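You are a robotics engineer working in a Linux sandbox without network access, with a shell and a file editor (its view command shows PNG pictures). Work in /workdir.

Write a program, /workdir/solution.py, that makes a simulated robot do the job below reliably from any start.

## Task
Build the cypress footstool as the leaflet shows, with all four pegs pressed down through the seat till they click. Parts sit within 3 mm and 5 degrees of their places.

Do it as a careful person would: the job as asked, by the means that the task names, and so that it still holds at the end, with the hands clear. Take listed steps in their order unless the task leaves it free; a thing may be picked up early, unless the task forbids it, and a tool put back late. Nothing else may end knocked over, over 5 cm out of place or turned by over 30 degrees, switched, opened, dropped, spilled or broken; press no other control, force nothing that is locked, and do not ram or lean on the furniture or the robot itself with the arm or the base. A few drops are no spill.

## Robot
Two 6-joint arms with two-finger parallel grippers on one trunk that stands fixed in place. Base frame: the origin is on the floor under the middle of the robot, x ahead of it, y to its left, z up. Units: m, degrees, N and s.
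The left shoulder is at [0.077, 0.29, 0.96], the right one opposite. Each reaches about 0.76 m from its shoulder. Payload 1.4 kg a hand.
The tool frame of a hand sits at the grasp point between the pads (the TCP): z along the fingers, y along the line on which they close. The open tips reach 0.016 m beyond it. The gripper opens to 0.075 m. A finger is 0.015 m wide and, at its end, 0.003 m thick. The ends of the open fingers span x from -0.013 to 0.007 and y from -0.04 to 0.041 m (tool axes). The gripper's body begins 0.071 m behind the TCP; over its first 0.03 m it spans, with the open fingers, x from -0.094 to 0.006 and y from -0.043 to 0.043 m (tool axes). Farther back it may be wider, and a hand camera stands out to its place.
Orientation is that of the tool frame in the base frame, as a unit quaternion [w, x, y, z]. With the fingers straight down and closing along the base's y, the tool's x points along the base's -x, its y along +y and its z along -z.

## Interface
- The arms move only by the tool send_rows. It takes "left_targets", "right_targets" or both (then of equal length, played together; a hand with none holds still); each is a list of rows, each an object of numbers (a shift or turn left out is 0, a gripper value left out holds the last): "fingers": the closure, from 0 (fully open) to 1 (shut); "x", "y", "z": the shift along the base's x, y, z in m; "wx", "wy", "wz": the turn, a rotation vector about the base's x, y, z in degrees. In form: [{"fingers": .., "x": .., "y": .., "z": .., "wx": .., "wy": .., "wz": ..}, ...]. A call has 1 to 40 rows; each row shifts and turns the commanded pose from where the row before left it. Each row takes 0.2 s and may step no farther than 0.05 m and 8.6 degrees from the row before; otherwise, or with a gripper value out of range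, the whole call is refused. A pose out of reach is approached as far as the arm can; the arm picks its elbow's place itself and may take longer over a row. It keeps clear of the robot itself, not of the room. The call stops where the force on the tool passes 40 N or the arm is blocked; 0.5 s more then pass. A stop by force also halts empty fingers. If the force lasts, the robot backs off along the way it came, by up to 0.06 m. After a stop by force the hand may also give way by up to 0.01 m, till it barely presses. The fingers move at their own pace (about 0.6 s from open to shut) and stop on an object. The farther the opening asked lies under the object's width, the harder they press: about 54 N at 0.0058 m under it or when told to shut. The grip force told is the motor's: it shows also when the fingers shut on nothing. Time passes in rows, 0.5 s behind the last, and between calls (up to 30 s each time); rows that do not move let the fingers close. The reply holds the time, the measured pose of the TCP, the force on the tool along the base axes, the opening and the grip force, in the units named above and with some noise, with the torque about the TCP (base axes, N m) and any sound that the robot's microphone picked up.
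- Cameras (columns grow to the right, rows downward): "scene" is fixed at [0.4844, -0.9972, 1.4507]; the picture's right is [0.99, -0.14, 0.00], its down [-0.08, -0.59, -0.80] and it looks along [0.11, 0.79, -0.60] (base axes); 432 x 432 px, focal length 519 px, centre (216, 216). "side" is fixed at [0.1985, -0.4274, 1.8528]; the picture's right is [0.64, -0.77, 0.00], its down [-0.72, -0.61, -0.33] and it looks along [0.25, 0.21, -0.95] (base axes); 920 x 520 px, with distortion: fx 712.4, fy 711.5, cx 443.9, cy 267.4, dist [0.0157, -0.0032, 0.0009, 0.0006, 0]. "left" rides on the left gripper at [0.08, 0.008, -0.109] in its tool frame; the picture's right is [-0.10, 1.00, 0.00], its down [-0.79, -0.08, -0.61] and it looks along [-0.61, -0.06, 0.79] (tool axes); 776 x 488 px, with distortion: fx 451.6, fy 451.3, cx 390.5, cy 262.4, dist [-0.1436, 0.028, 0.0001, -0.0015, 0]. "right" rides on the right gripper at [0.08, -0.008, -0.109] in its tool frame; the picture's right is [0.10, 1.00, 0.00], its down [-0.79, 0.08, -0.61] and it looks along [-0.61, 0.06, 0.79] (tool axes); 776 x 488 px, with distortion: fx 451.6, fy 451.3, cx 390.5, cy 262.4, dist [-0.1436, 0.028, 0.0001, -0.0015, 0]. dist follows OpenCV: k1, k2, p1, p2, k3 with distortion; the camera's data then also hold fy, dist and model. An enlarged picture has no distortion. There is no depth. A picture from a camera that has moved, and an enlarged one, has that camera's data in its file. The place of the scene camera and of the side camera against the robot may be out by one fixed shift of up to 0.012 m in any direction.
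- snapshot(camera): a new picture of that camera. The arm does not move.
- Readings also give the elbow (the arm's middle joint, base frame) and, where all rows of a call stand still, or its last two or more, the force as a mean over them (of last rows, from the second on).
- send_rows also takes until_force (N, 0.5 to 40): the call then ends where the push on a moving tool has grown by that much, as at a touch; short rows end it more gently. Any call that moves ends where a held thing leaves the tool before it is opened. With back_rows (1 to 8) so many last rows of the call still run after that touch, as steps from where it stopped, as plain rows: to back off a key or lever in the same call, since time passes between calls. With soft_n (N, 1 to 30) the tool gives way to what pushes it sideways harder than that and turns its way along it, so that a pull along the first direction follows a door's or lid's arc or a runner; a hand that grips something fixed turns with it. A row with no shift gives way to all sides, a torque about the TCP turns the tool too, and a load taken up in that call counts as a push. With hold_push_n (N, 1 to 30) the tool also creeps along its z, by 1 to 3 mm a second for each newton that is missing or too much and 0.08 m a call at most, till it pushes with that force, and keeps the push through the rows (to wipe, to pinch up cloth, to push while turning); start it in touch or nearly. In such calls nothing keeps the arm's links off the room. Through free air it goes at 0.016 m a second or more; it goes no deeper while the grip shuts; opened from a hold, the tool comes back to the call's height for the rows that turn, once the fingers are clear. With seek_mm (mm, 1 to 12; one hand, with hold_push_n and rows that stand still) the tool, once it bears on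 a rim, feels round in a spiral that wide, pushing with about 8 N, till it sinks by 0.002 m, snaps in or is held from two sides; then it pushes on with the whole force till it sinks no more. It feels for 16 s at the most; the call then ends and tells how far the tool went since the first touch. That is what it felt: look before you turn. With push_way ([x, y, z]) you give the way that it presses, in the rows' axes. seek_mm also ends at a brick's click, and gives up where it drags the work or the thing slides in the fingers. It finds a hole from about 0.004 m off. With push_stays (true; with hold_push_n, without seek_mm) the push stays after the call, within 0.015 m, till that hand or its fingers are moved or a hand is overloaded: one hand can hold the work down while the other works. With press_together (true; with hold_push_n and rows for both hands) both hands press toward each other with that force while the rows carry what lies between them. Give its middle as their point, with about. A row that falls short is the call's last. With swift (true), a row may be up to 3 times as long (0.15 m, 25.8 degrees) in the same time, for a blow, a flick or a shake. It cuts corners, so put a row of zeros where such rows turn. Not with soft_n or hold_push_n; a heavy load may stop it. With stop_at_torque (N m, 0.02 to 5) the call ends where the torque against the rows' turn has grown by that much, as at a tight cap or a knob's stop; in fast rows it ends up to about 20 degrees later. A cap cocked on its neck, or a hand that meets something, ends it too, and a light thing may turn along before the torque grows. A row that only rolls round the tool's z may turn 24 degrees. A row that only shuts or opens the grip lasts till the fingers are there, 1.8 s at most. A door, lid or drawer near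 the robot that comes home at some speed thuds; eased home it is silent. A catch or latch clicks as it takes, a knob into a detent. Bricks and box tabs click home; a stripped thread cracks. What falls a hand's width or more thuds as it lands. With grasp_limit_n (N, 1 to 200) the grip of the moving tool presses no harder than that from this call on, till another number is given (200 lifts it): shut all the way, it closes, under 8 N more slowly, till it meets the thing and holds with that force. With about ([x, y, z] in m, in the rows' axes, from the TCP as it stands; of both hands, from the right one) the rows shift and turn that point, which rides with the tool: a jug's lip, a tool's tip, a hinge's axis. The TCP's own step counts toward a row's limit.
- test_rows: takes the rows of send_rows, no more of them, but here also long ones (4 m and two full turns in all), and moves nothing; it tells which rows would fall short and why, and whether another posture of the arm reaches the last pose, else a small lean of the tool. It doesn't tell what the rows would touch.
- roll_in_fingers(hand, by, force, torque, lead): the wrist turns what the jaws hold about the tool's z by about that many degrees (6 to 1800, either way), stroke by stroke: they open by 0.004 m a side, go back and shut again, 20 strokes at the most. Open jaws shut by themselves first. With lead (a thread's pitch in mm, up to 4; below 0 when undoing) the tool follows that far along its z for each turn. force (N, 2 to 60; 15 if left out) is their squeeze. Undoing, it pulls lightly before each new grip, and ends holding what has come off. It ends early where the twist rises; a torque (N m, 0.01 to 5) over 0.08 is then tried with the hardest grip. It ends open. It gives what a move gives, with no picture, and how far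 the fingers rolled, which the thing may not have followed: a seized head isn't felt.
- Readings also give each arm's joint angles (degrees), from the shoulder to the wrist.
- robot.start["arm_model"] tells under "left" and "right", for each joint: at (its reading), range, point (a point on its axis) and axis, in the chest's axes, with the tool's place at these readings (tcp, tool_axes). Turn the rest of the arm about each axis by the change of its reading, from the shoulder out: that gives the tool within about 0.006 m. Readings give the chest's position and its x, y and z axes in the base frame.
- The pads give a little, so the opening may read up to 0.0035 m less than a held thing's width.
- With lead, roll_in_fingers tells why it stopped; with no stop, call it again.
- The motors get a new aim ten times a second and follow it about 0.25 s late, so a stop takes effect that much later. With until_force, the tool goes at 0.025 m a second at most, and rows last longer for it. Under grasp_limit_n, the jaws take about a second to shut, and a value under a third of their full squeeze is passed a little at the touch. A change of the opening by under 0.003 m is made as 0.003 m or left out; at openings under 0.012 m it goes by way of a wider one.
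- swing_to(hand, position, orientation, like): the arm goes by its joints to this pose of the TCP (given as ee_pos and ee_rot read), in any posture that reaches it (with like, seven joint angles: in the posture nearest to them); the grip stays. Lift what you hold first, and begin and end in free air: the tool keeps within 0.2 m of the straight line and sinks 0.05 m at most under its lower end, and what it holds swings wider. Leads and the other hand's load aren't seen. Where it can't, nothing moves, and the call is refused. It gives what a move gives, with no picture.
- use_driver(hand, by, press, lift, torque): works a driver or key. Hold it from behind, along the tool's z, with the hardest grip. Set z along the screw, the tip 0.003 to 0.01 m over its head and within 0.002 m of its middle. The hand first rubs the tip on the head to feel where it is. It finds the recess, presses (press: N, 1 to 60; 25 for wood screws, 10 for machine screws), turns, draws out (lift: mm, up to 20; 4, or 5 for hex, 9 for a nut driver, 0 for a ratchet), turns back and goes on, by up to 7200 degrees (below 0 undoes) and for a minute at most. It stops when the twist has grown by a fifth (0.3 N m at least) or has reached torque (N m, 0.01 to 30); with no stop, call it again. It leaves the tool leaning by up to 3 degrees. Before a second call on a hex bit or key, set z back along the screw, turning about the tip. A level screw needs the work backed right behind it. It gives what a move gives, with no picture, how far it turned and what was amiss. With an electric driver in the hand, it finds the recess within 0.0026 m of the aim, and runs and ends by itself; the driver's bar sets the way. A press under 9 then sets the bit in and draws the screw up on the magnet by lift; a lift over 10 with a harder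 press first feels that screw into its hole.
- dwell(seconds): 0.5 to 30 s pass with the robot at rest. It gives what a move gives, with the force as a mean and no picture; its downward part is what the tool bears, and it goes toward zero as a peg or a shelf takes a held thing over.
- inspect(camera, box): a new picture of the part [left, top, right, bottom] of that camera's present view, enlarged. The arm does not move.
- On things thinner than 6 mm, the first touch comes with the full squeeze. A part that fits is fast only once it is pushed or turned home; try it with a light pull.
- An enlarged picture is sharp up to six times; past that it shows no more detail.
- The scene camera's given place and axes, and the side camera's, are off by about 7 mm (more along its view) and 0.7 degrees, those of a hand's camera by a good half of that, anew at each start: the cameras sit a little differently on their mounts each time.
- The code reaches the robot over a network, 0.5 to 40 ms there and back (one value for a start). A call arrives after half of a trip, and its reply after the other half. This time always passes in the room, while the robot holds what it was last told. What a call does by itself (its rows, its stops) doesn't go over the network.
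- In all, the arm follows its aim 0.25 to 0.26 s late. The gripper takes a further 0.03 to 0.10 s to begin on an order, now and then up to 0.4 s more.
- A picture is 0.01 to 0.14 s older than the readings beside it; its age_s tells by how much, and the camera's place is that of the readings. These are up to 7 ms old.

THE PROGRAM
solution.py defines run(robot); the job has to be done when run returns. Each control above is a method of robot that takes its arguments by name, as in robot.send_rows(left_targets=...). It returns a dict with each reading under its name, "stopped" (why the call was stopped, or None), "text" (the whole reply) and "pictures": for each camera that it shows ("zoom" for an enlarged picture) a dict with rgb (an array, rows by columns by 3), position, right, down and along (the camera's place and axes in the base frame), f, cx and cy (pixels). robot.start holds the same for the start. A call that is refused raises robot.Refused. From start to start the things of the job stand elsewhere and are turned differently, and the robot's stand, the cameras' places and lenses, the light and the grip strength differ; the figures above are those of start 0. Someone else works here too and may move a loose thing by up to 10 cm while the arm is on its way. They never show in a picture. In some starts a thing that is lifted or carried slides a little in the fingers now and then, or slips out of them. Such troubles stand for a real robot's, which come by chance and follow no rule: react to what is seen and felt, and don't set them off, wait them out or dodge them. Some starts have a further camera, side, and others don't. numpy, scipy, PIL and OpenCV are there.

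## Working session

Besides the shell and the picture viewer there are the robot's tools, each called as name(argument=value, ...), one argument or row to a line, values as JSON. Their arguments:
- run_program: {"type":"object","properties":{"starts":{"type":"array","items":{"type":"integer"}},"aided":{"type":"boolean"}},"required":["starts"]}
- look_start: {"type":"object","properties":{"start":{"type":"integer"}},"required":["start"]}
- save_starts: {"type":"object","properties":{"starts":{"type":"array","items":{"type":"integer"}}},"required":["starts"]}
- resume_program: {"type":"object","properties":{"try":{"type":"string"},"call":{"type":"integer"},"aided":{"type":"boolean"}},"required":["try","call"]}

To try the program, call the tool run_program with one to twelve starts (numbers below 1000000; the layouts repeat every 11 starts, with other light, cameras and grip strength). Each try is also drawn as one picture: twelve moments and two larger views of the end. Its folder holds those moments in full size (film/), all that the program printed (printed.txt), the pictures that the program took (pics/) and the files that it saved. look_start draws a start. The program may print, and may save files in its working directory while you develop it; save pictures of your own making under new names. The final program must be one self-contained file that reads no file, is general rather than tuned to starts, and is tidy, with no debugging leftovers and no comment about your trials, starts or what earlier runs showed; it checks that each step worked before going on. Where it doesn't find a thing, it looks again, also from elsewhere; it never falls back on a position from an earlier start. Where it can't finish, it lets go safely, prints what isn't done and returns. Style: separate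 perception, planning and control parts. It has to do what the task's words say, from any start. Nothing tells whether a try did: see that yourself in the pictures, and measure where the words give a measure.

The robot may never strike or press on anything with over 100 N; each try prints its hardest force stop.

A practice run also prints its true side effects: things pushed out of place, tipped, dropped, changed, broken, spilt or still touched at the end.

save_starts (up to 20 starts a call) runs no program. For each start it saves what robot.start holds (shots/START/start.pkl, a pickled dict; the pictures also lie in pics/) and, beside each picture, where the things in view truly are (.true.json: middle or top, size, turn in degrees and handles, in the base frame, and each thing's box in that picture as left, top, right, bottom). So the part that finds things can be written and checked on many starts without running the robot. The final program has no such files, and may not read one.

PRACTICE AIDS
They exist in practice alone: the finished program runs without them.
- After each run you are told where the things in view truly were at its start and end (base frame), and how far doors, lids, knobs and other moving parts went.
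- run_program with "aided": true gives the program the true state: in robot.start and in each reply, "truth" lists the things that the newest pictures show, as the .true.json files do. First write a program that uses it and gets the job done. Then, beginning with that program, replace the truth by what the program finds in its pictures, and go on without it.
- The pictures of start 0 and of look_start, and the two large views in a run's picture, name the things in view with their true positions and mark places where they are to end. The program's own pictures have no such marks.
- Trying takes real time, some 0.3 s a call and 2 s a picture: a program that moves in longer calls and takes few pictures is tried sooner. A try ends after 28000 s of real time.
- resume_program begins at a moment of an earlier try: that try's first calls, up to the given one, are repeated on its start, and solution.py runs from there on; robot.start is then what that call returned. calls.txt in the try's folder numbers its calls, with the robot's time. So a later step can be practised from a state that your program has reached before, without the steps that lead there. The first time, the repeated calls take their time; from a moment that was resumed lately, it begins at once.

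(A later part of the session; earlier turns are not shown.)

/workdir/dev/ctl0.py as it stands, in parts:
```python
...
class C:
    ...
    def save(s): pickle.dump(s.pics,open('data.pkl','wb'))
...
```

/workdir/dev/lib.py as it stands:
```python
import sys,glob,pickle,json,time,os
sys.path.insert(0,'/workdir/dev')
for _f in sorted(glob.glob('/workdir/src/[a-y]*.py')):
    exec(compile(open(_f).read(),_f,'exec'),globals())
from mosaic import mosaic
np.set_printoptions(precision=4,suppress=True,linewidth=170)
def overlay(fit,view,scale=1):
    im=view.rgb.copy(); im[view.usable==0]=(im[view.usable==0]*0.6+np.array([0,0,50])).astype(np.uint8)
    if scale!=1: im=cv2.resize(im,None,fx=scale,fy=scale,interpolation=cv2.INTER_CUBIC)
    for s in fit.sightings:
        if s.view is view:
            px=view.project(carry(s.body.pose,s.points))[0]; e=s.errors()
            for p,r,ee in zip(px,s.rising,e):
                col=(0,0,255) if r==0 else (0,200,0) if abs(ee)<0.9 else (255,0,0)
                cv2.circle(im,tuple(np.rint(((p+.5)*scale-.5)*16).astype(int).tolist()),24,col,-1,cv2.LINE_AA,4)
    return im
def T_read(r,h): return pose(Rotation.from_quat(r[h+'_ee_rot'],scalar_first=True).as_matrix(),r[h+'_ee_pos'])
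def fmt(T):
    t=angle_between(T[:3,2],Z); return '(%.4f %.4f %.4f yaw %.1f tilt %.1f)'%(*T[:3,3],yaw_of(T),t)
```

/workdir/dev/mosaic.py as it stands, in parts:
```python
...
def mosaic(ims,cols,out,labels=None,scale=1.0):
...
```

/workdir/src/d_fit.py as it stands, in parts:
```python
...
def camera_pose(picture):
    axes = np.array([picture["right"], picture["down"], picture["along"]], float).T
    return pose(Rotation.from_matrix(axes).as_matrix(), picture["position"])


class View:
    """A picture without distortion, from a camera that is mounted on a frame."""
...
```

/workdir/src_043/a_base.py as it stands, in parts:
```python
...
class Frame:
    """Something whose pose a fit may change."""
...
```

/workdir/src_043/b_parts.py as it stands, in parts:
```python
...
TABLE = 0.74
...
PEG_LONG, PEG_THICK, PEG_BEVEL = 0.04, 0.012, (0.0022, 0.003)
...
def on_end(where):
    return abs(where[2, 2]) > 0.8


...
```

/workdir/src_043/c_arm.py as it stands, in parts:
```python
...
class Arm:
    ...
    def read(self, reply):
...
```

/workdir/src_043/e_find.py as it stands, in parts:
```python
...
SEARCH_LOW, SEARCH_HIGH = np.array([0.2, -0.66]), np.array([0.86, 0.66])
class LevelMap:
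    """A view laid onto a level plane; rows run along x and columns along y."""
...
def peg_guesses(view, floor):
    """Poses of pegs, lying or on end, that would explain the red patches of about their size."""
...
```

View /workdir/view/m1.png

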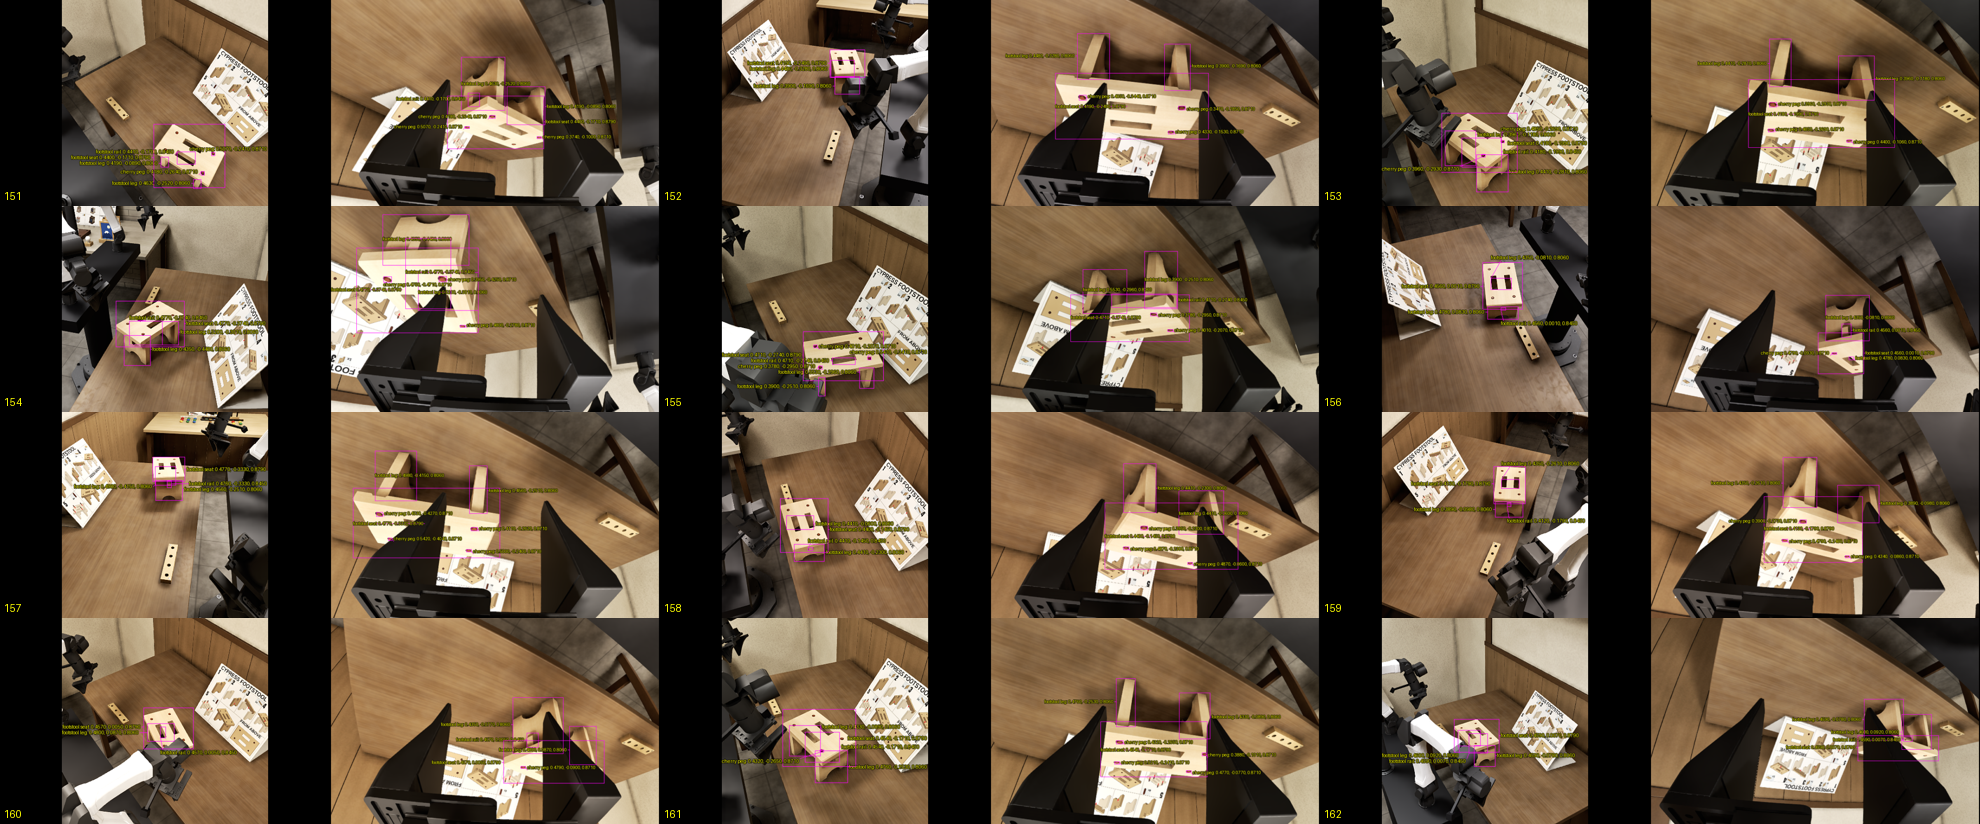

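View /workdir/runs/043_start155/film.png

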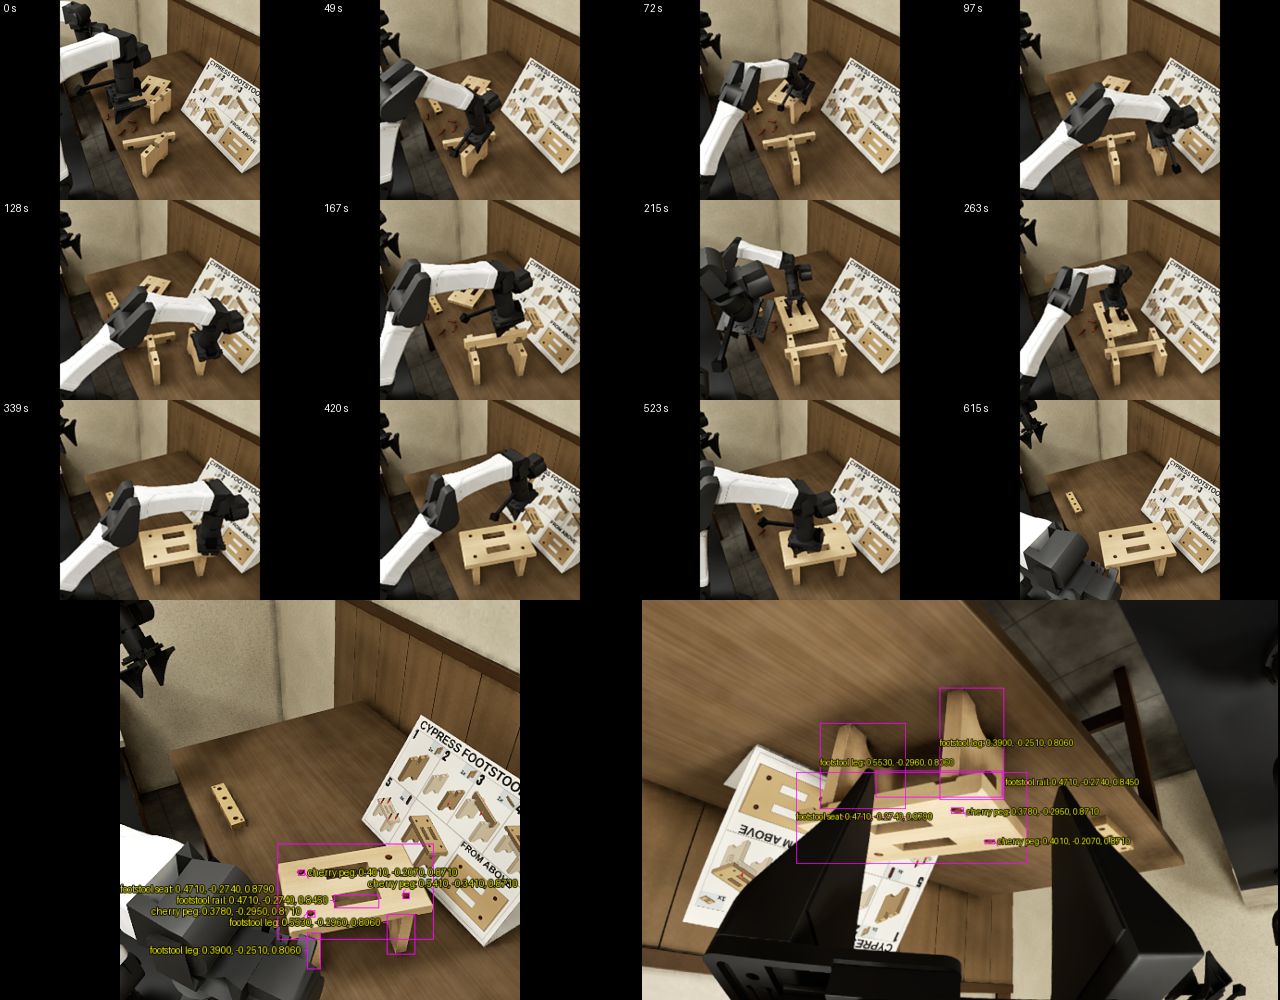

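run_program(
  starts=[163,164,165,166,167,168,169,170,171,172,173,174],
  aided=false,
)

```text
start 163: the program ran to its end; ended at 635 s after 461 calls; force stops 0; side effects: none; picture: runs/044_start163/film.png
truly, at the start (base frame, m): footstool leg middle [0.536, 0.069, 0.806], turned -85.0 degrees; footstool leg middle [0.39, -0.169, 0.806], turned -70.0 degrees; footstool rail middle [0.562, -0.226, 0.762], turned -68.0 degrees; footstool seat middle [0.662, 0.283, 0.751], turned -37.0 degrees; cherry peg middle [0.323, 0.106, 0.746], turned -146.0 degrees; cherry peg middle [0.425, 0.284, 0.746], turned -6.0 degrees; cherry peg middle [0.404, 0.034, 0.746], turned -62.0 degrees; cherry peg middle [0.392, -0.056, 0.746], turned -132.0 degrees
truly, at the end (base frame, m): footstool leg middle [0.435, -0.073, 0.806], turned -75.0 degrees; footstool leg middle [0.48, -0.237, 0.806], turned -74.0 degrees; footstool rail middle [0.457, -0.155, 0.845], turned 105.0 degrees; footstool seat middle [0.457, -0.155, 0.879], turned -74.0 degrees; cherry peg middle [0.39, -0.086, 0.871], turned 89.0 degrees; cherry peg middle [0.479, -0.061, 0.871], turned 66.0 degrees; cherry peg middle [0.524, -0.224, 0.871], turned -91.0 degrees; cherry peg middle [0.436, -0.249, 0.871], turned -118.0 degrees
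Looking again: the peg was not between the fingers.
The stool is built, and all four pegs have clicked home.

start 164: the program ran to its end; ended at 546 s after 389 calls; force stops 0; side effects: none; picture: runs/044_start164/film.png
truly, at the start (base frame, m): footstool leg middle [0.521, 0.057, 0.806], turned -98.0 degrees; footstool leg middle [0.422, -0.211, 0.806], turned -88.0 degrees; footstool rail middle [0.588, -0.306, 0.762], turned 120.0 degrees; footstool seat middle [0.606, 0.213, 0.751], turned 170.0 degrees; cherry peg middle [0.388, 0.178, 0.746], turned 103.0 degrees; cherry peg middle [0.403, 0.287, 0.746], turned -136.0 degrees; cherry peg middle [0.312, 0.377, 0.746], turned 170.0 degrees; cherry peg middle [0.406, 0.007, 0.746], turned 15.0 degrees
truly, at the end (base frame, m): footstool leg middle [0.43, -0.282, 0.806], turned -75.0 degrees; footstool leg middle [0.385, -0.118, 0.806], turned -75.0 degrees; footstool rail middle [0.407, -0.2, 0.845], turned -75.0 degrees; footstool seat middle [0.407, -0.2, 0.879], turned 105.0 degrees; cherry peg middle [0.385, -0.294, 0.871], turned -116.0 degrees; cherry peg middle [0.34, -0.13, 0.871], turned -177.0 degrees; cherry peg middle [0.429, -0.106, 0.871], turned 151.0 degrees; cherry peg middle [0.474, -0.27, 0.871], turned -87.0 degrees
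Looking again: the seat is not where it was expected.
The stool is built, and all four pegs have clicked home.

start 165: the program ran to its end; ended at 725 s after 502 calls; force stops 1, the hardest at 42 N; side effects: none; picture: runs/044_start165/film.png
truly, at the start (base frame, m): footstool leg middle [0.507, -0.158, 0.806], turned -99.0 degrees; footstool leg middle [0.439, -0.446, 0.806], turned -51.0 degrees; footstool rail middle [0.505, -0.261, 0.762], turned -29.0 degrees; footstool seat middle [0.512, 0.029, 0.751], turned 97.0 degrees; cherry peg middle [0.489, 0.239, 0.746], turned -110.0 degrees; cherry peg middle [0.348, -0.292, 0.746], turned 176.0 degrees; cherry peg middle [0.38, 0.189, 0.746], turned -16.0 degrees; cherry peg middle [0.313, -0.385, 0.746], turned -15.0 degrees
truly, at the end (base frame, m): footstool leg middle [0.501, -0.115, 0.806], turned -91.0 degrees; footstool leg middle [0.499, -0.285, 0.806], turned -91.0 degrees; footstool rail middle [0.5, -0.199, 0.845], turned -91.0 degrees; footstool seat middle [0.5, -0.2, 0.879], turned -91.0 degrees; cherry peg middle [0.455, -0.114, 0.871], turned -121.0 degrees; cherry peg middle [0.452, -0.284, 0.871], turned -125.0 degrees; cherry peg middle [0.547, -0.115, 0.871], turned -167.0 degrees
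Looking again: the right arm did not arrive: None.
Looking again: the right arm did not arrive: None.
Looking again: the leg is not where it was expected.
Looking again: the peg slipped out of the fingers.
The stool is built, and all four pegs have clicked home.

start 166: the program ran to its end; ended at 793 s after 551 calls; force stops 0; side effects: none; picture: runs/044_start166/film.png
truly, at the start (base frame, m): footstool leg middle [0.555, 0.005, 0.806], turned -65.0 degrees; footstool leg middle [0.406, -0.234, 0.806], turned -65.0 degrees; footstool rail middle [0.429, -0.13, 0.762], turned -15.0 degrees; footstool seat middle [0.592, 0.203, 0.751], turned -142.0 degrees; cherry peg middle [0.315, 0.118, 0.746], turned -3.0 degrees; cherry peg middle [0.403, -0.021, 0.746], turned -53.0 degrees; cherry peg middle [0.343, -0.011, 0.746], turned 114.0 degrees; cherry peg middle [0.411, 0.032, 0.746], turned 50.0 degrees
truly, at the end (base frame, m): footstool leg middle [0.551, -0.274, 0.806], turned -15.0 degrees; footstool leg middle [0.387, -0.229, 0.806], turned -15.0 degrees; footstool rail middle [0.469, -0.252, 0.845], turned -15.0 degrees; footstool seat middle [0.469, -0.251, 0.879], turned 165.0 degrees; cherry peg middle [0.539, -0.318, 0.871], turned -60.0 degrees; cherry peg middle [0.333, -0.024, 0.746], turned 134.0 degrees; cherry peg middle [0.343, 0.003, 0.746], turned 136.0 degrees; cherry peg middle [0.563, -0.229, 0.871], turned 91.0 degrees
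Looking again: the seat slipped out of the fingers.
Looking again: the peg was not between the fingers.
Looking again: the peg slipped out of the fingers.
Looking again: the peg does not go in.
Looking again: the peg was not between the fingers.
Looking again: the peg was not between the fingers.
Looking again: a peg is missing.
Looking again: a peg is missing.
Looking again: a peg is missing.
Giving up: a peg is missing.
Not done: 2 of the 4 pegs.

start 167: the program ran to its end; ended at 669 s after 459 calls; force stops 0; side effects: none; picture: runs/044_start167/film.png
truly, at the start (base frame, m): footstool leg middle [0.593, 0.04, 0.806], turned -109.0 degrees; footstool leg middle [0.503, -0.146, 0.806], turned -62.0 degrees; footstool rail middle [0.586, -0.267, 0.762], turned -155.0 degrees; footstool seat middle [0.557, 0.342, 0.751], turned -45.0 degrees; cherry peg middle [0.538, 0.144, 0.746], turned 24.0 degrees; cherry peg middle [0.394, -0.002, 0.746], turned -38.0 degrees; cherry peg middle [0.453, -0.008, 0.746], turned -53.0 degrees; cherry peg middle [0.396, -0.159, 0.746], turned -46.0 degrees
truly, at the end (base frame, m): footstool leg middle [0.506, 0.119, 0.806], turned -90.0 degrees; footstool leg middle [0.504, -0.051, 0.806], turned -90.0 degrees; footstool rail middle [0.505, 0.034, 0.845], turned -90.0 degrees; footstool seat middle [0.505, 0.034, 0.879], turned -90.0 degrees; cherry peg middle [0.552, 0.119, 0.871], turned 95.0 degrees; cherry peg middle [0.55, -0.051, 0.871], turned -78.0 degrees; cherry peg middle [0.46, 0.119, 0.871], turned 118.0 degrees; cherry peg middle [0.458, -0.05, 0.871], turned 54.0 degrees
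Looking again: the seat slipped out of the fingers.
Looking again: the peg slipped out of the fingers.
Looking again: the peg slipped out of the fingers.
The stool is built, and all four pegs have clicked home.

start 168: the program ran to its end; ended at 652 s after 493 calls; force stops 0; side effects: none; picture: runs/044_start168/film.png
truly, at the start (base frame, m): footstool leg middle [0.561, -0.024, 0.806], turned -87.0 degrees; footstool leg middle [0.398, -0.339, 0.806], turned -77.0 degrees; footstool rail middle [0.583, -0.178, 0.762], turned -25.0 degrees; footstool seat middle [0.493, 0.227, 0.751], turned 109.0 degrees; cherry peg middle [0.464, 0.042, 0.746], turned -87.0 degrees; cherry peg middle [0.387, 0.012, 0.746], turned -161.0 degrees; cherry peg middle [0.36, -0.098, 0.746], turned -13.0 degrees; cherry peg middle [0.327, 0.204, 0.746], turned -13.0 degrees
truly, at the end (base frame, m): footstool leg middle [0.5, -0.24, 0.806], turned -105.0 degrees; footstool leg middle [0.456, -0.405, 0.806], turned -105.0 degrees; footstool rail middle [0.478, -0.322, 0.845], turned 75.0 degrees; footstool seat middle [0.477, -0.322, 0.879], turned -105.0 degrees; cherry peg middle [0.5, -0.417, 0.871], turned -124.0 degrees; cherry peg middle [0.544, -0.252, 0.871], turned -43.0 degrees; cherry peg middle [0.456, -0.228, 0.87], turned -23.0 degrees; cherry peg middle [0.411, -0.393, 0.871], turned -149.0 degrees
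Looking again: the peg slipped out of the fingers.
Looking again: the peg slipped out of the fingers.
The stool is built, and all four pegs have clicked home.

start 169: the program ran to its end; ended at 700 s after 512 calls; force stops 0; side effects: none; picture: runs/044_start169/film.png
truly, at the start (base frame, m): footstool leg middle [0.609, -0.03, 0.806], turned -61.0 degrees; footstool leg middle [0.461, -0.398, 0.806], turned -93.0 degrees; footstool rail middle [0.486, -0.144, 0.762], turned -160.0 degrees; footstool seat middle [0.693, 0.19, 0.751], turned -112.0 degrees; cherry peg middle [0.478, 0.222, 0.746], turned 13.0 degrees; cherry peg middle [0.524, 0.11, 0.746], turned 15.0 degrees; cherry peg middle [0.477, -0.048, 0.746], turned -76.0 degrees; cherry peg middle [0.655, -0.192, 0.746], turned 56.0 degrees
truly, at the end (base frame, m): footstool leg middle [0.522, -0.226, 0.806], turned -60.0 degrees; footstool leg middle [0.438, -0.079, 0.806], turned -61.0 degrees; footstool rail middle [0.48, -0.153, 0.845], turned -60.0 degrees; footstool seat middle [0.48, -0.153, 0.879], turned 120.0 degrees; cherry peg middle [0.478, -0.056, 0.871], turned 83.0 degrees; cherry peg middle [0.398, -0.102, 0.871], turned 134.0 degrees; cherry peg middle [0.482, -0.249, 0.871], turned -81.0 degrees; cherry peg middle [0.562, -0.204, 0.871], turned -96.0 degrees
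Looking again: the peg is not where it was.
The stool is built, and all four pegs have clicked home.

start 170: the program ran to its end; ended at 624 s after 252 calls; force stops 0; side effects: bs leg2 on the floor; picture: runs/044_start170/film.png
truly, at the start (base frame, m): footstool leg middle [0.559, 0.034, 0.806], turned -87.0 degrees; footstool leg middle [0.402, -0.251, 0.806], turned -67.0 degrees; footstool rail middle [0.606, -0.114, 0.762], turned 143.0 degrees; footstool seat middle [0.564, 0.271, 0.751], turned 81.0 degrees; cherry peg middle [0.471, 0.086, 0.746], turned -57.0 degrees; cherry peg middle [0.357, 0.032, 0.746], turned 174.0 degrees; cherry peg middle [0.382, 0.084, 0.746], turned -62.0 degrees; cherry peg middle [0.413, 0.304, 0.746], turned 171.0 degrees
truly, at the end (base frame, m): footstool leg middle [0.479, -0.253, 0.806], turned -60.0 degrees; footstool leg middle [0.494, -0.099, 0.011], turned 8.0 degrees; footstool rail middle [0.512, -0.153, 0.762], turned 144.0 degrees; footstool seat middle [0.564, 0.271, 0.751], turned 81.0 degrees; cherry peg middle [0.471, 0.086, 0.746], turned -57.0 degrees; cherry peg middle [0.758, 0.016, 0.746], turned 173.0 degrees; cherry peg middle [0.382, 0.084, 0.746], turned -62.0 degrees; cherry peg middle [0.413, 0.304, 0.746], turned 171.0 degrees
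Looking again: the rail slipped out of the fingers.
Looking again: the rail is not where it was expected.
Looking again: the rail slipped out of the fingers.
Looking again: the leg is not to be seen.
Looking again: the leg is not to be seen.
Looking again: the leg is not to be seen.
Giving up: the leg is not to be seen.
Not done: the first leg, the second leg, the rail, the seat, 4 of the 4 pegs.

start 171: the program ran to its end; ended at 549 s after 392 calls; force stops 0; side effects: none; picture: runs/044_start171/film.png
truly, at the start (base frame, m): footstool leg middle [0.576, 0.153, 0.806], turned -79.0 degrees; footstool leg middle [0.576, -0.06, 0.806], turned -80.0 degrees; footstool rail middle [0.491, -0.221, 0.762], turned -167.0 degrees; footstool seat middle [0.619, 0.396, 0.751], turned 137.0 degrees; cherry peg middle [0.437, 0.272, 0.746], turned 163.0 degrees; cherry peg middle [0.356, 0.081, 0.746], turned 122.0 degrees; cherry peg middle [0.435, 0.494, 0.746], turned 144.0 degrees; cherry peg middle [0.421, 0.375, 0.746], turned -106.0 degrees
truly, at the end (base frame, m): footstool leg middle [0.473, 0.102, 0.806], turned -105.0 degrees; footstool leg middle [0.43, -0.062, 0.806], turned -105.0 degrees; footstool rail middle [0.452, 0.021, 0.845], turned -105.0 degrees; footstool seat middle [0.451, 0.021, 0.879], turned 75.0 degrees; cherry peg middle [0.385, -0.05, 0.871], turned -149.0 degrees; cherry peg middle [0.518, 0.091, 0.871], turned 111.0 degrees; cherry peg middle [0.429, 0.114, 0.871], turned 106.0 degrees; cherry peg middle [0.474, -0.073, 0.871], turned -108.0 degrees
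The stool is built, and all four pegs have clicked home.

start 172: the program ran to its end; ended at 588 s after 396 calls; force stops 0; side effects: none; picture: runs/044_start172/film.png
truly, at the start (base frame, m): footstool leg middle [0.54, 0.049, 0.806], turned -119.0 degrees; footstool leg middle [0.469, -0.248, 0.806], turned -91.0 degrees; footstool rail middle [0.505, -0.387, 0.762], turned -17.0 degrees; footstool seat middle [0.613, 0.226, 0.751], turned -178.0 degrees; cherry peg middle [0.315, 0.247, 0.746], turned -144.0 degrees; cherry peg middle [0.386, 0.105, 0.746], turned -38.0 degrees; cherry peg middle [0.509, -0.079, 0.746], turned 160.0 degrees; cherry peg middle [0.393, -0.02, 0.746], turned 146.0 degrees
truly, at the end (base frame, m): footstool leg middle [0.413, -0.098, 0.806], turned -75.0 degrees; footstool leg middle [0.457, -0.262, 0.806], turned -75.0 degrees; footstool rail middle [0.435, -0.18, 0.845], turned 105.0 degrees; footstool seat middle [0.434, -0.18, 0.879], turned 105.0 degrees; cherry peg middle [0.412, -0.274, 0.871], turned -59.0 degrees; cherry peg middle [0.457, -0.086, 0.871], turned 148.0 degrees; cherry peg middle [0.501, -0.25, 0.871], turned -120.0 degrees; cherry peg middle [0.368, -0.11, 0.871], turned 76.0 degrees
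Looking again: the peg slipped out of the fingers.
The stool is built, and all four pegs have clicked home.

start 173: the program ran to its end; ended at 575 s after 402 calls; force stops 0; side effects: none; picture: runs/044_start173/film.png
truly, at the start (base frame, m): footstool leg middle [0.522, 0.123, 0.806], turned -91.0 degrees; footstool leg middle [0.496, -0.175, 0.806], turned -105.0 degrees; footstool rail middle [0.574, 0.019, 0.762], turned -168.0 degrees; footstool seat middle [0.663, 0.288, 0.751], turned -157.0 degrees; cherry peg middle [0.476, 0.226, 0.746], turned -14.0 degrees; cherry peg middle [0.318, 0.235, 0.746], turned -35.0 degrees; cherry peg middle [0.401, 0.047, 0.746], turned -136.0 degrees; cherry peg middle [0.35, 0.159, 0.746], turned -145.0 degrees
truly, at the end (base frame, m): footstool leg middle [0.424, -0.071, 0.806], turned -90.0 degrees; footstool leg middle [0.423, -0.241, 0.806], turned -90.0 degrees; footstool rail middle [0.423, -0.156, 0.845], turned -90.0 degrees; footstool seat middle [0.423, -0.156, 0.879], turned 90.0 degrees; cherry peg middle [0.47, -0.072, 0.871], turned 77.0 degrees; cherry peg middle [0.377, -0.241, 0.871], turned -98.0 degrees; cherry peg middle [0.378, -0.071, 0.871], turned 75.0 degrees; cherry peg middle [0.469, -0.241, 0.871], turned -105.0 degrees
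Looking again: the leg is not where it was expected.
The stool is built, and all four pegs have clicked home.

start 174: the program ran to its end; ended at 736 s after 557 calls; force stops 0; side effects: none; picture: runs/044_start174/film.png
truly, at the start (base frame, m): footstool leg middle [0.536, 0.069, 0.806], turned -85.0 degrees; footstool leg middle [0.39, -0.169, 0.806], turned -70.0 degrees; footstool rail middle [0.562, -0.226, 0.762], turned -68.0 degrees; footstool seat middle [0.662, 0.283, 0.751], turned -37.0 degrees; cherry peg middle [0.323, 0.106, 0.746], turned -146.0 degrees; cherry peg middle [0.425, 0.284, 0.746], turned -6.0 degrees; cherry peg middle [0.404, 0.034, 0.746], turned -62.0 degrees; cherry peg middle [0.392, -0.056, 0.746], turned -132.0 degrees
truly, at the end (base frame, m): footstool leg middle [0.39, -0.15, 0.806], turned -59.0 degrees; footstool leg middle [0.477, -0.296, 0.806], turned -59.0 degrees; footstool rail middle [0.433, -0.223, 0.845], turned -59.0 degrees; footstool seat middle [0.433, -0.223, 0.879], turned 121.0 degrees; cherry peg middle [0.429, -0.127, 0.871], turned 137.0 degrees; cherry peg middle [0.35, -0.174, 0.871], turned 151.0 degrees; cherry peg middle [0.437, -0.319, 0.871], turned -115.0 degrees; cherry peg middle [0.516, -0.272, 0.871], turned -101.0 degrees
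Looking again: the seat does not go in.
The stool is built, and all four pegs have clicked home.
```

```bash
cd /workdir; ls runs/044_start166 runs/044_start166/pics | head -12; tail -70 runs/044_start166/calls.txt | awk '{printf "%s | ", $0} END {print ""}'; ls runs/044_start166/pics | grep png | tail -45 | tr '\n' ' '
```

```text
runs/044_start166:
calls.txt
film
film.png
pics
printed.txt
solution.py

runs/044_start166/pics:
000_left.json
000_left.png
000_right.json
482 688.5 s send_rows | 483 689.2 s send_rows | 484 689.9 s send_rows | 485 691.5 s send_rows | 486 693.0 s send_rows | 487 694.5 s send_rows | 488 696.1 s send_rows | 489 697.6 s send_rows | 490 699.1 s send_rows | 491 701.3 s send_rows | 492 703.2 s send_rows | 493 704.6 s send_rows | 494 704.7 s snapshot | 495 704.8 s snapshot | 496 710.0 s send_rows | 497 710.1 s snapshot | 498 712.0 s send_rows | 499 712.1 s snapshot | 500 713.0 s send_rows | 501 715.3 s send_rows | 502 715.4 s snapshot | 503 716.3 s send_rows | 504 717.0 s send_rows | 505 718.7 s send_rows | 506 724.2 s send_rows | 507 725.5 s send_rows | 508 726.5 s send_rows | 509 727.8 s send_rows | 510 730.6 s send_rows | 511 732.4 s send_rows | 512 734.7 s send_rows | 513 734.8 s snapshot | 514 734.9 s snapshot | 515 734.9 s snapshot | 516 735.0 s snapshot | 517 740.0 s send_rows | 518 742.4 s send_rows | 519 742.4 s snapshot | 520 744.7 s send_rows | 521 748.0 s send_rows | 522 748.0 s snapshot | 523 749.8 s send_rows | 524 751.8 s send_rows | 525 754.4 s send_rows | 526 754.4 s snapshot | 527 754.5 s snapshot | 528 754.5 s snapshot | 529 754.6 s snapshot | 530 759.4 s send_rows | 531 761.8 s send_rows | 532 761.8 s snapshot | 533 763.9 s send_rows | 534 767.1 s send_rows | 535 767.1 s snapshot | 536 768.9 s send_rows | 537 770.8 s send_rows |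 538 773.4 s send_rows | 539 773.4 s snapshot | 540 773.5 s snapshot | 541 773.6 s snapshot | 542 773.6 s snapshot | 543 778.5 s send_rows | 544 780.9 s send_rows | 545 780.9 s snapshot | 546 783.1 s send_rows | 547 786.2 s send_rows | 548 786.3 s snapshot | 549 788.9 s send_rows | 550 790.1 s send_rows | 551 792.9 s send_rows | 
461_right.png 462_zoom.png 463_zoom.png 467_right.png 469_right.png 483_side.png 484_left.png 486_right.png 488_right.png 489_zoom.png 492_right.png 502_right.png 503_zoom.png 504_zoom.png 506_right.png 507_zoom.png 508_zoom.png 514_right.png 515_zoom.png 516_zoom.png 518_right.png 522_right.png 536_side.png 537_left.png 539_right.png 541_right.png 544_right.png 556_side.png 557_scene.png 558_left.png 559_right.png 562_right.png 565_right.png 569_side.png 570_scene.png 571_left.png 572_right.png 575_right.png 578_right.png 582_side.png 583_scene.png 584_left.png 585_right.png 588_right.png 591_right.png 
```

View /workdir/runs/044_start166/film.png

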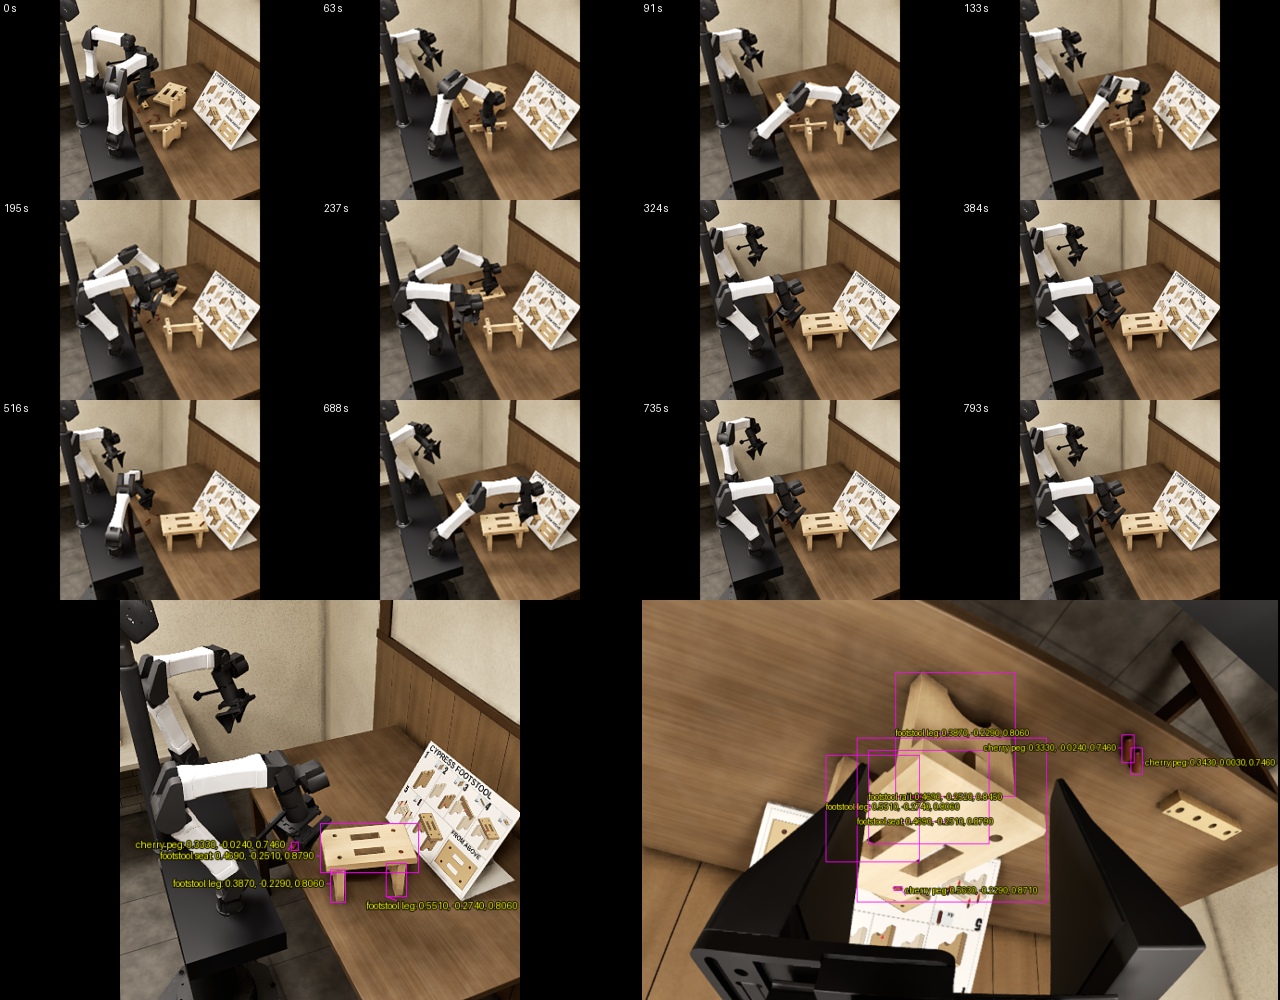

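View /workdir/runs/044_start170/film.png

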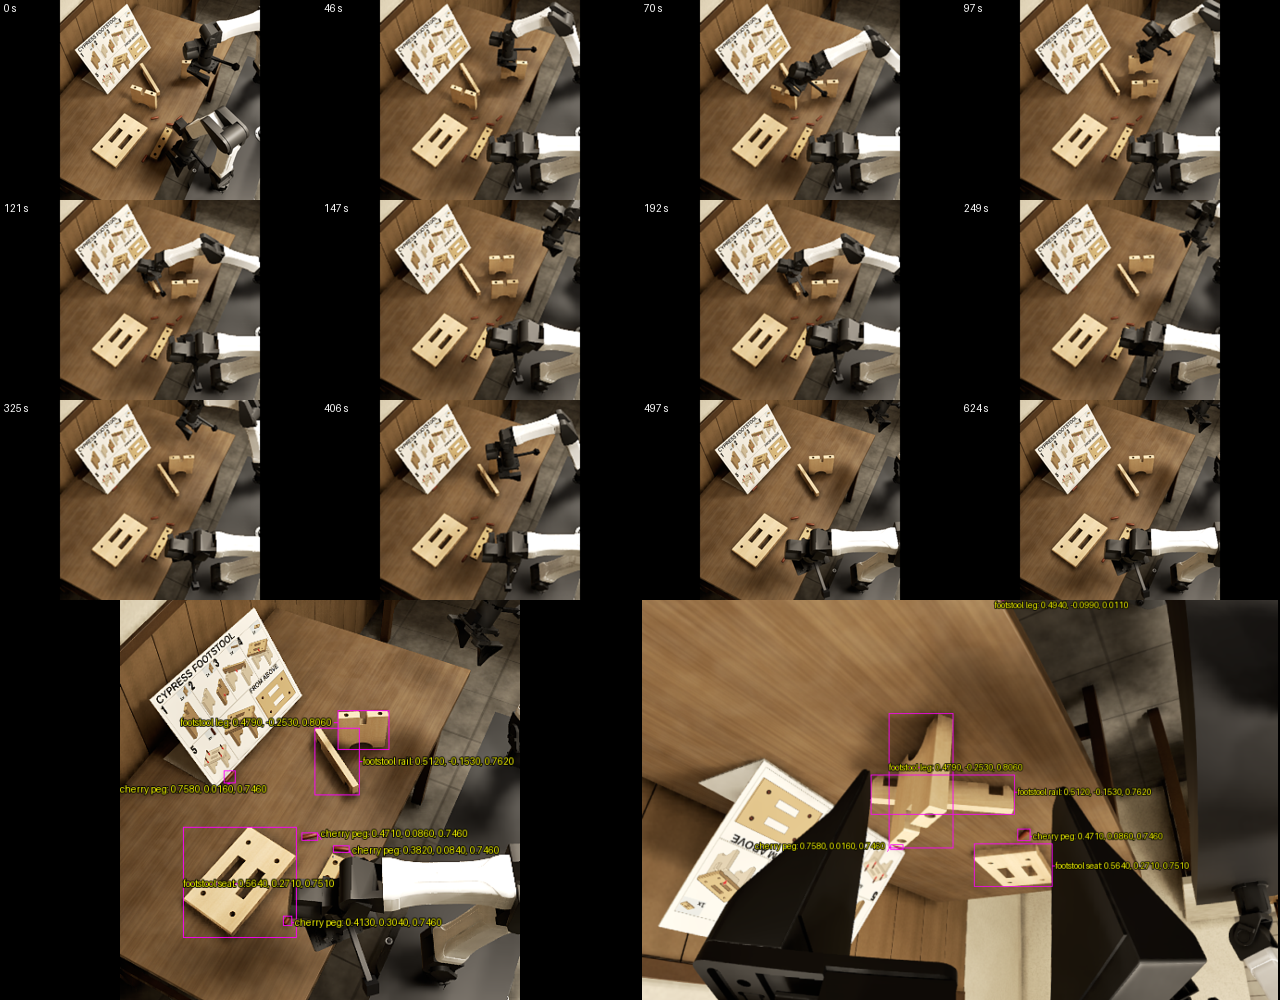

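```bash
cd /workdir/dev; export OMP_NUM_THREADS=1; cat > t21.py <<'E'
from off import *
d='/workdir/runs/044_start166'
ims=[];labels=[]
for n in ['544_right','556_side','557_scene','558_left','559_right','562_right','565_right']:
    p=json.load(open(f'{d}/pics/{n}.json')); p['rgb']=cv2.imread(f'{d}/pics/{n}.png')[:,:,::-1].copy()
    v=View(p,Frame(camera_pose(p)))
    g=peg_guesses(v,TABLE)
    print(n,[(np.round(x[:3,3],3).tolist(),on_end(x)) for x in g])
    level=LevelMap(v,TABLE+PEG_THICK/2,0.0012)
    red=level.read(v.red); rgb=level.read(v.rgb.astype(np.float32))
    around = cv2.medianBlur(cv2.resize(red, None, fx=0.25, fy=0.25).clip(0, 255).astype(np.uint8), 21)
    ex=(red - cv2.resize(around, red.shape[::-1])) * level.shown
    i,j=((np.array([0.338,-0.01])-SEARCH_LOW)/0.0012).astype(int)
    w=np.s_[max(i-60,0):i+60,j-60:j+60]
    a=np.vstack([rgb[w].clip(0,255),np.dstack([(ex[w]*2).clip(0,255),(ex[w]>32)*100,0*ex[w]])]).astype(np.uint8)
    ims.append(cv2.resize(a,None,fx=2,fy=2,interpolation=cv2.INTER_NEAREST)); labels.append(n)
mosaic(ims,7,'/workdir/view/m1.png',labels)
E
python t21.py; cd ..; awk '$2>185 && $2<262' runs/044_start170/calls.txt | awk '{printf "%s %s %s| ", $1,$2,substr($4,1,4)} END {print ""}'; python - <<'E'
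import glob
d='/workdir/runs/044_start170'
files=sorted((f for f in glob.glob(f'{d}/pics/*.png') if not f.split('/')[-1].startswith('000')),key=lambda f:int(f.split('/')[-1].split('_')[0]))
calls=[l.split() for l in open(d+'/calls.txt') if l.split()[-1] in('snapshot','inspect')]
for c,f in zip(calls[::-1],files[::-1]):
    if 100<float(c[1])<290: print(c[0],c[1],f.split('/')[-1],end=' | ')
E
```

```text
544_right [([0.313, -0.029, 0.76], np.True_)]
556_side [([0.327, -0.009, 0.76], np.True_), ([0.443, -0.352, 0.76], np.True_), ([0.461, -0.279, 0.76], np.True_), ([0.825, -0.461, 0.746], np.False_), ([0.821, -0.453, 0.76], np.True_)]
557_scene [([0.354, -0.009, 0.746], np.False_), ([0.348, -0.024, 0.76], np.True_)]
558_left [([0.334, 0.01, 0.76], np.True_), ([0.852, -0.062, 0.746], np.False_), ([0.824, -0.035, 0.76], np.True_)]
559_right [([0.332, -0.044, 0.76], np.True_), ([0.746, -0.24, 0.746], np.False_), ([0.72, -0.244, 0.76], np.True_)]
562_right [([0.344, -0.0, 0.76], np.True_)]
565_right [([0.248, -0.514, 0.76], np.True_), ([0.803, -0.255, 0.746], np.False_), ([0.775, -0.261, 0.76], np.True_)]
112 185.1 send| 113 185.2 snap| 114 186.4 send| 115 187.2 send| 116 187.9 send| 117 188.7 send| 118 191.6 send| 119 192.9 send| 120 193.8 send| 121 197.6 send| 122 198.8 send| 123 200.5 send| 124 204.1 send| 125 204.2 snap| 126 204.3 snap| 127 204.4 snap| 128 204.5 snap| 129 236.7 send| 130 239.9 send| 131 239.9 snap| 132 249.2 send| 133 251.6 send| 134 251.6 snap| 135 261.2 send| 
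143 285.5 170_left.png | 140 272.9 166_right.png | 137 263.6 163_right.png | 134 251.6 159_right.png | 131 239.9 155_left.png | 128 204.5 151_right.png | 127 204.4 150_left.png | 126 204.3 149_scene.png | 125 204.2 148_side.png | 113 185.2 134_right.png | 108 179.5 128_zoom.png | 107 179.3 127_right.png | 104 170.9 124_right.png | 103 170.8 123_left.png | 102 170.7 122_scene.png | 101 170.6 121_side.png | 97 157.1 116_right.png | 93 151.9 111_zoom.png | 92 151.7 110_right.png | 89 138.0 106_right.png | 88 137.8 105_left.png | 87 137.8 104_scene.png | 86 137.7 103_side.png | 74 117.7 088_right.png | 71 113.3 084_zoom.png | 70 113.1 083_right.png | 68 108.1 081_left.png | 67 107.9 079_side.png | 66 106.6 078_zoom.png | 65 106.5 077_zoom.png | 64 106.3 076_right.png | 
```

View /workdir/view/m1.png

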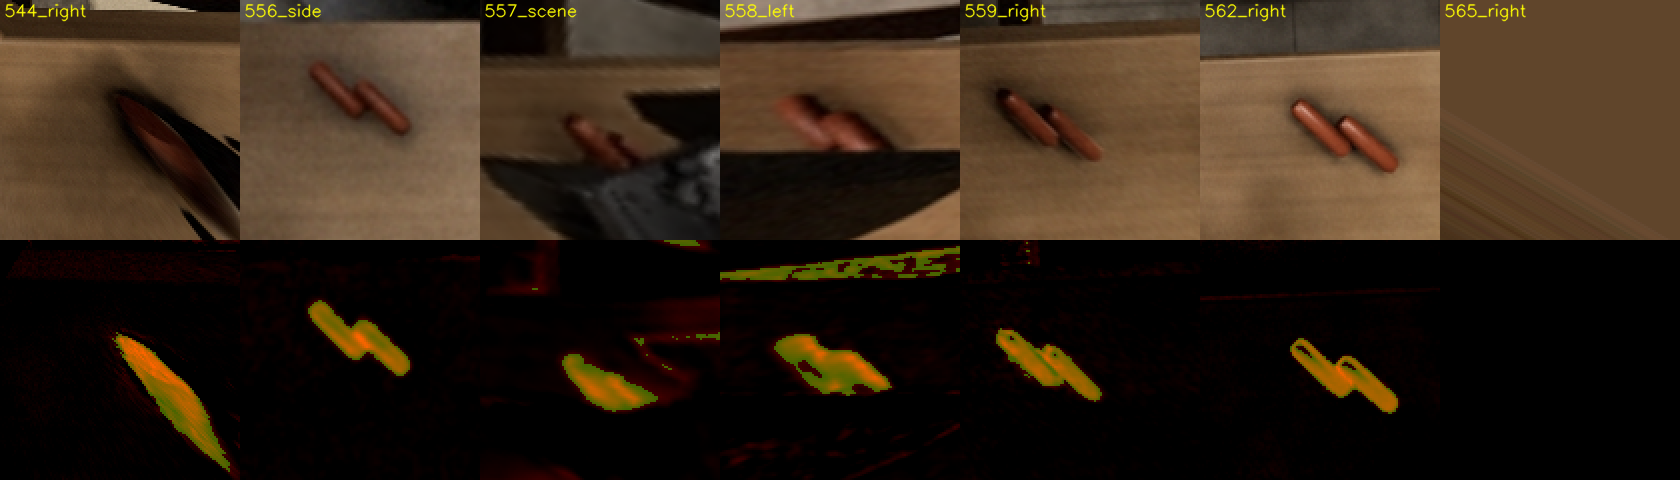

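```bash
cd /workdir; python - <<'E'
from PIL import Image, ImageDraw
d='runs/044_start170/pics/'
ns=['079_side','088_right','103_side','121_side','127_right','134_right','148_side','151_right','149_scene']
o=Image.new('RGB',(3*620,3*360))
for k,n in enumerate(ns):
    im=Image.open(d+n+'.png').convert('RGB'); im.thumbnail((620,360)); o.paste(im,((k%3)*620,(k//3)*360)); ImageDraw.Draw(o).text(((k%3)*620+4,(k//3)*360+4),n,fill='yellow')
o.save('view/m1.png')
E
sed -n '/^class Grip/,$p' src/g1_space.py; sed -n '/    def _taking/,/    def _direct/p' src/g2_moves.py
```

```text
class Grip:
    tool: np.ndarray  # in the part's frame
    width: float
    opening: float
    back_off: float  # along the fingers, till they are well clear of the part
    cost: float

    def hover(self, where):
        return where @ self.tool @ shift(z=-self.back_off)


def pinches(shape, tip, up, closing, width, opening, depth, leans, cost=0.0):
    """Grips from above with the fingers' lowest corner at tip, this deep under the part's top, camera on either side."""
    grips = []
    for side, lean in itertools.product((1, -1), leans):
        rotation = np.c_[np.cross(side * closing, -up), side * closing, -up] @ turn(Y, -lean)
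        place = tip + up * 0.007 * abs(math.sin(math.radians(lean))) - rotation[:, 2] * FINGER_REACH
        awkward = max(lean - 15, -lean, 0) / 70
        grip = Grip(pose(rotation, place), width, opening, (depth + 0.022) / math.cos(math.radians(lean)), cost + awkward)
        skin, room = hand_skin(opening)
        if (clearances(carry(grip.tool, skin), [(shape, np.eye(4))]) >= room).all():
            grips.append(grip)
    return grips


def make_grips():
    leans = (-12, 0, 12, 22, 32, 40)
    leg = pinches(LEG, Z * (LEG_HIGH - 0.046), Z, X, LEG_THICK, 0.055, 0.046, leans)
    for y in (-0.04, 0.04):
        leg += pinches(LEG, Y * y + Z * (LEG_HIGH - 0.034), Z, X, LEG_THICK, 0.055, 0.034, leans, 0.35)
    for side in (-1, 1):
        horn, width = Y * side * (LEG_WIDE + LEG_NOTCH) / 4 + Z * LEG_HIGH, (LEG_WIDE - LEG_NOTCH) / 2
        for up in (X, -X):
            leg += pinches(LEG, horn - Z * 0.012 - up * 0.008, up, Y, width, 0.07, 0.019, (0, 15, 28), RIGHTING)
            slanted = pinches(LEG, horn - Z * 0.02 - up * 0.008, up, Y, width, 0.07, 0.019, (45,), RIGHTING)
            leg += [grip for grip in slanted if grip.tool[2, 2] < 0]
    leg += [grip for up in (Y, -Y) for grip in pinches(LEG, up * 0.02 + Z * 0.08, up, X, LEG_THICK, 0.055, 0.05, (0, 45), RIGHTING)]
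    rail = []
    for x, up in itertools.product((0, -0.03, 0.03), (Y, -Y)):
        rail += pinches(RAIL, X * x + Z * RAIL_HIGH / 2 - up * 0.004, up, Z, RAIL_HIGH, 0.062, 0.013, (0, 15, 28, 45), RIGHTING + 10 * abs(x))
    for x in (0, -0.025, 0.025, -0.05, 0.05):
        rail += pinches(RAIL, X * x + Z * (RAIL_HIGH - 0.026), Z, Y, RAIL_THICK, 0.05, 0.026, leans, 6 * abs(x))
    seat = []
    for x in (0, -0.012, 0.012, -0.024, 0.024):
        seat += pinches(SEAT, X * x + Z * 0.004, Z, Y, 2 * SLOT_INNER, 0.055, 0.018, leans, 10 * abs(x))
    bottom = X * (PEG_THICK / 2 - 0.0003)
    peg = []
    for opening, cost in ((0.032, 0.0), (0.022, 0.2)):
        peg += pinches(PEG, bottom, -X, Y, PEG_THICK, opening, PEG_THICK, (0, 15, 28), cost)
        for end in (-1, 1):
            slanted = pinches(PEG, bottom + Z * end * 0.008, -X, Y, PEG_THICK, opening, PEG_THICK, (45,), cost - 0.4)
            peg += [grip for grip in slanted if grip.tool[2, 2] * end < 0]
    peg += pinches(PEG, bottom, -X, Z, PEG_LONG, 0.058, PEG_THICK, (0, 15, 28, 38), 0.4)
    stool = [replace(grip, tool=SEAT_PLACE @ grip.tool) for grip in seat[:len(seat) // 5]]
    return {LEG: leg, RAIL: rail, SEAT: seat, PEG: peg, STOOL: stool}


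GRIPS = make_grips()
    def _taking(self, arm, layout, body, more=(), slanted=False):
        """For each grip, the cost of taking a body from where it is."""
        return self._taking_askew(arm, layout, body, more, slanted).min(0)

    @staticmethod
    def _taking_askew(arm, layout, body, more=(), slanted=False):
        """The same for each skew of the hand that will do for this body."""
        grips, where = GRIPS[body.shape], layout[body]
        skews = SKEWS if body.shape is PEG and not on_end(where) else SKEWS[:1]
        costs = grip_reach(arm, body.shape, where @ skews, LIFT)
        costs[1:] += [ASKEW if grip.opening - grip.width > 0.019 else np.inf for grip in grips]
        obstacles = standing(layout, body) + list(more)
        if body.shape is PEG and where[2, 3] > TABLE + PEG_THICK:
            where = raised(where, 0.008)
        for way, k in np.argwhere(np.isfinite(costs)):
            useful = (abs(grips[k].tool[2, 2]) > 0.6 or not slanted) and (way == 0 or costs[way, k] < costs[0, k])
            costs[way, k] += grip_crowding(arm, grips[k], where @ skews[way], obstacles) if useful else np.inf
        return costs

    def _move(self, arm, layout, body, grip_number, *outcome):
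        skew = SKEWS[self._taking_askew(arm, layout, body)[:, grip_number].argmin()]
        grip = GRIPS[body.shape][grip_number]
        return Move(arm, body, replace(grip, tool=skew @ grip.tool), *outcome)

    @staticmethod
    def _putting(arm, site, step, obstacles):
        """For each grip, the cost of putting a part into the stool."""
        shape, goals = step.body.shape, [goal for _, goal in step.goals(site)]
        return [cheapest(costs, lambda goal: grip_crowding(arm, grip, goals[goal], obstacles), 12)[1]
                for grip, costs in zip(GRIPS[shape], grip_reach(arm, shape, goals, RISE[shape]).T)]

    def _direct(self, layout, site, step):
```

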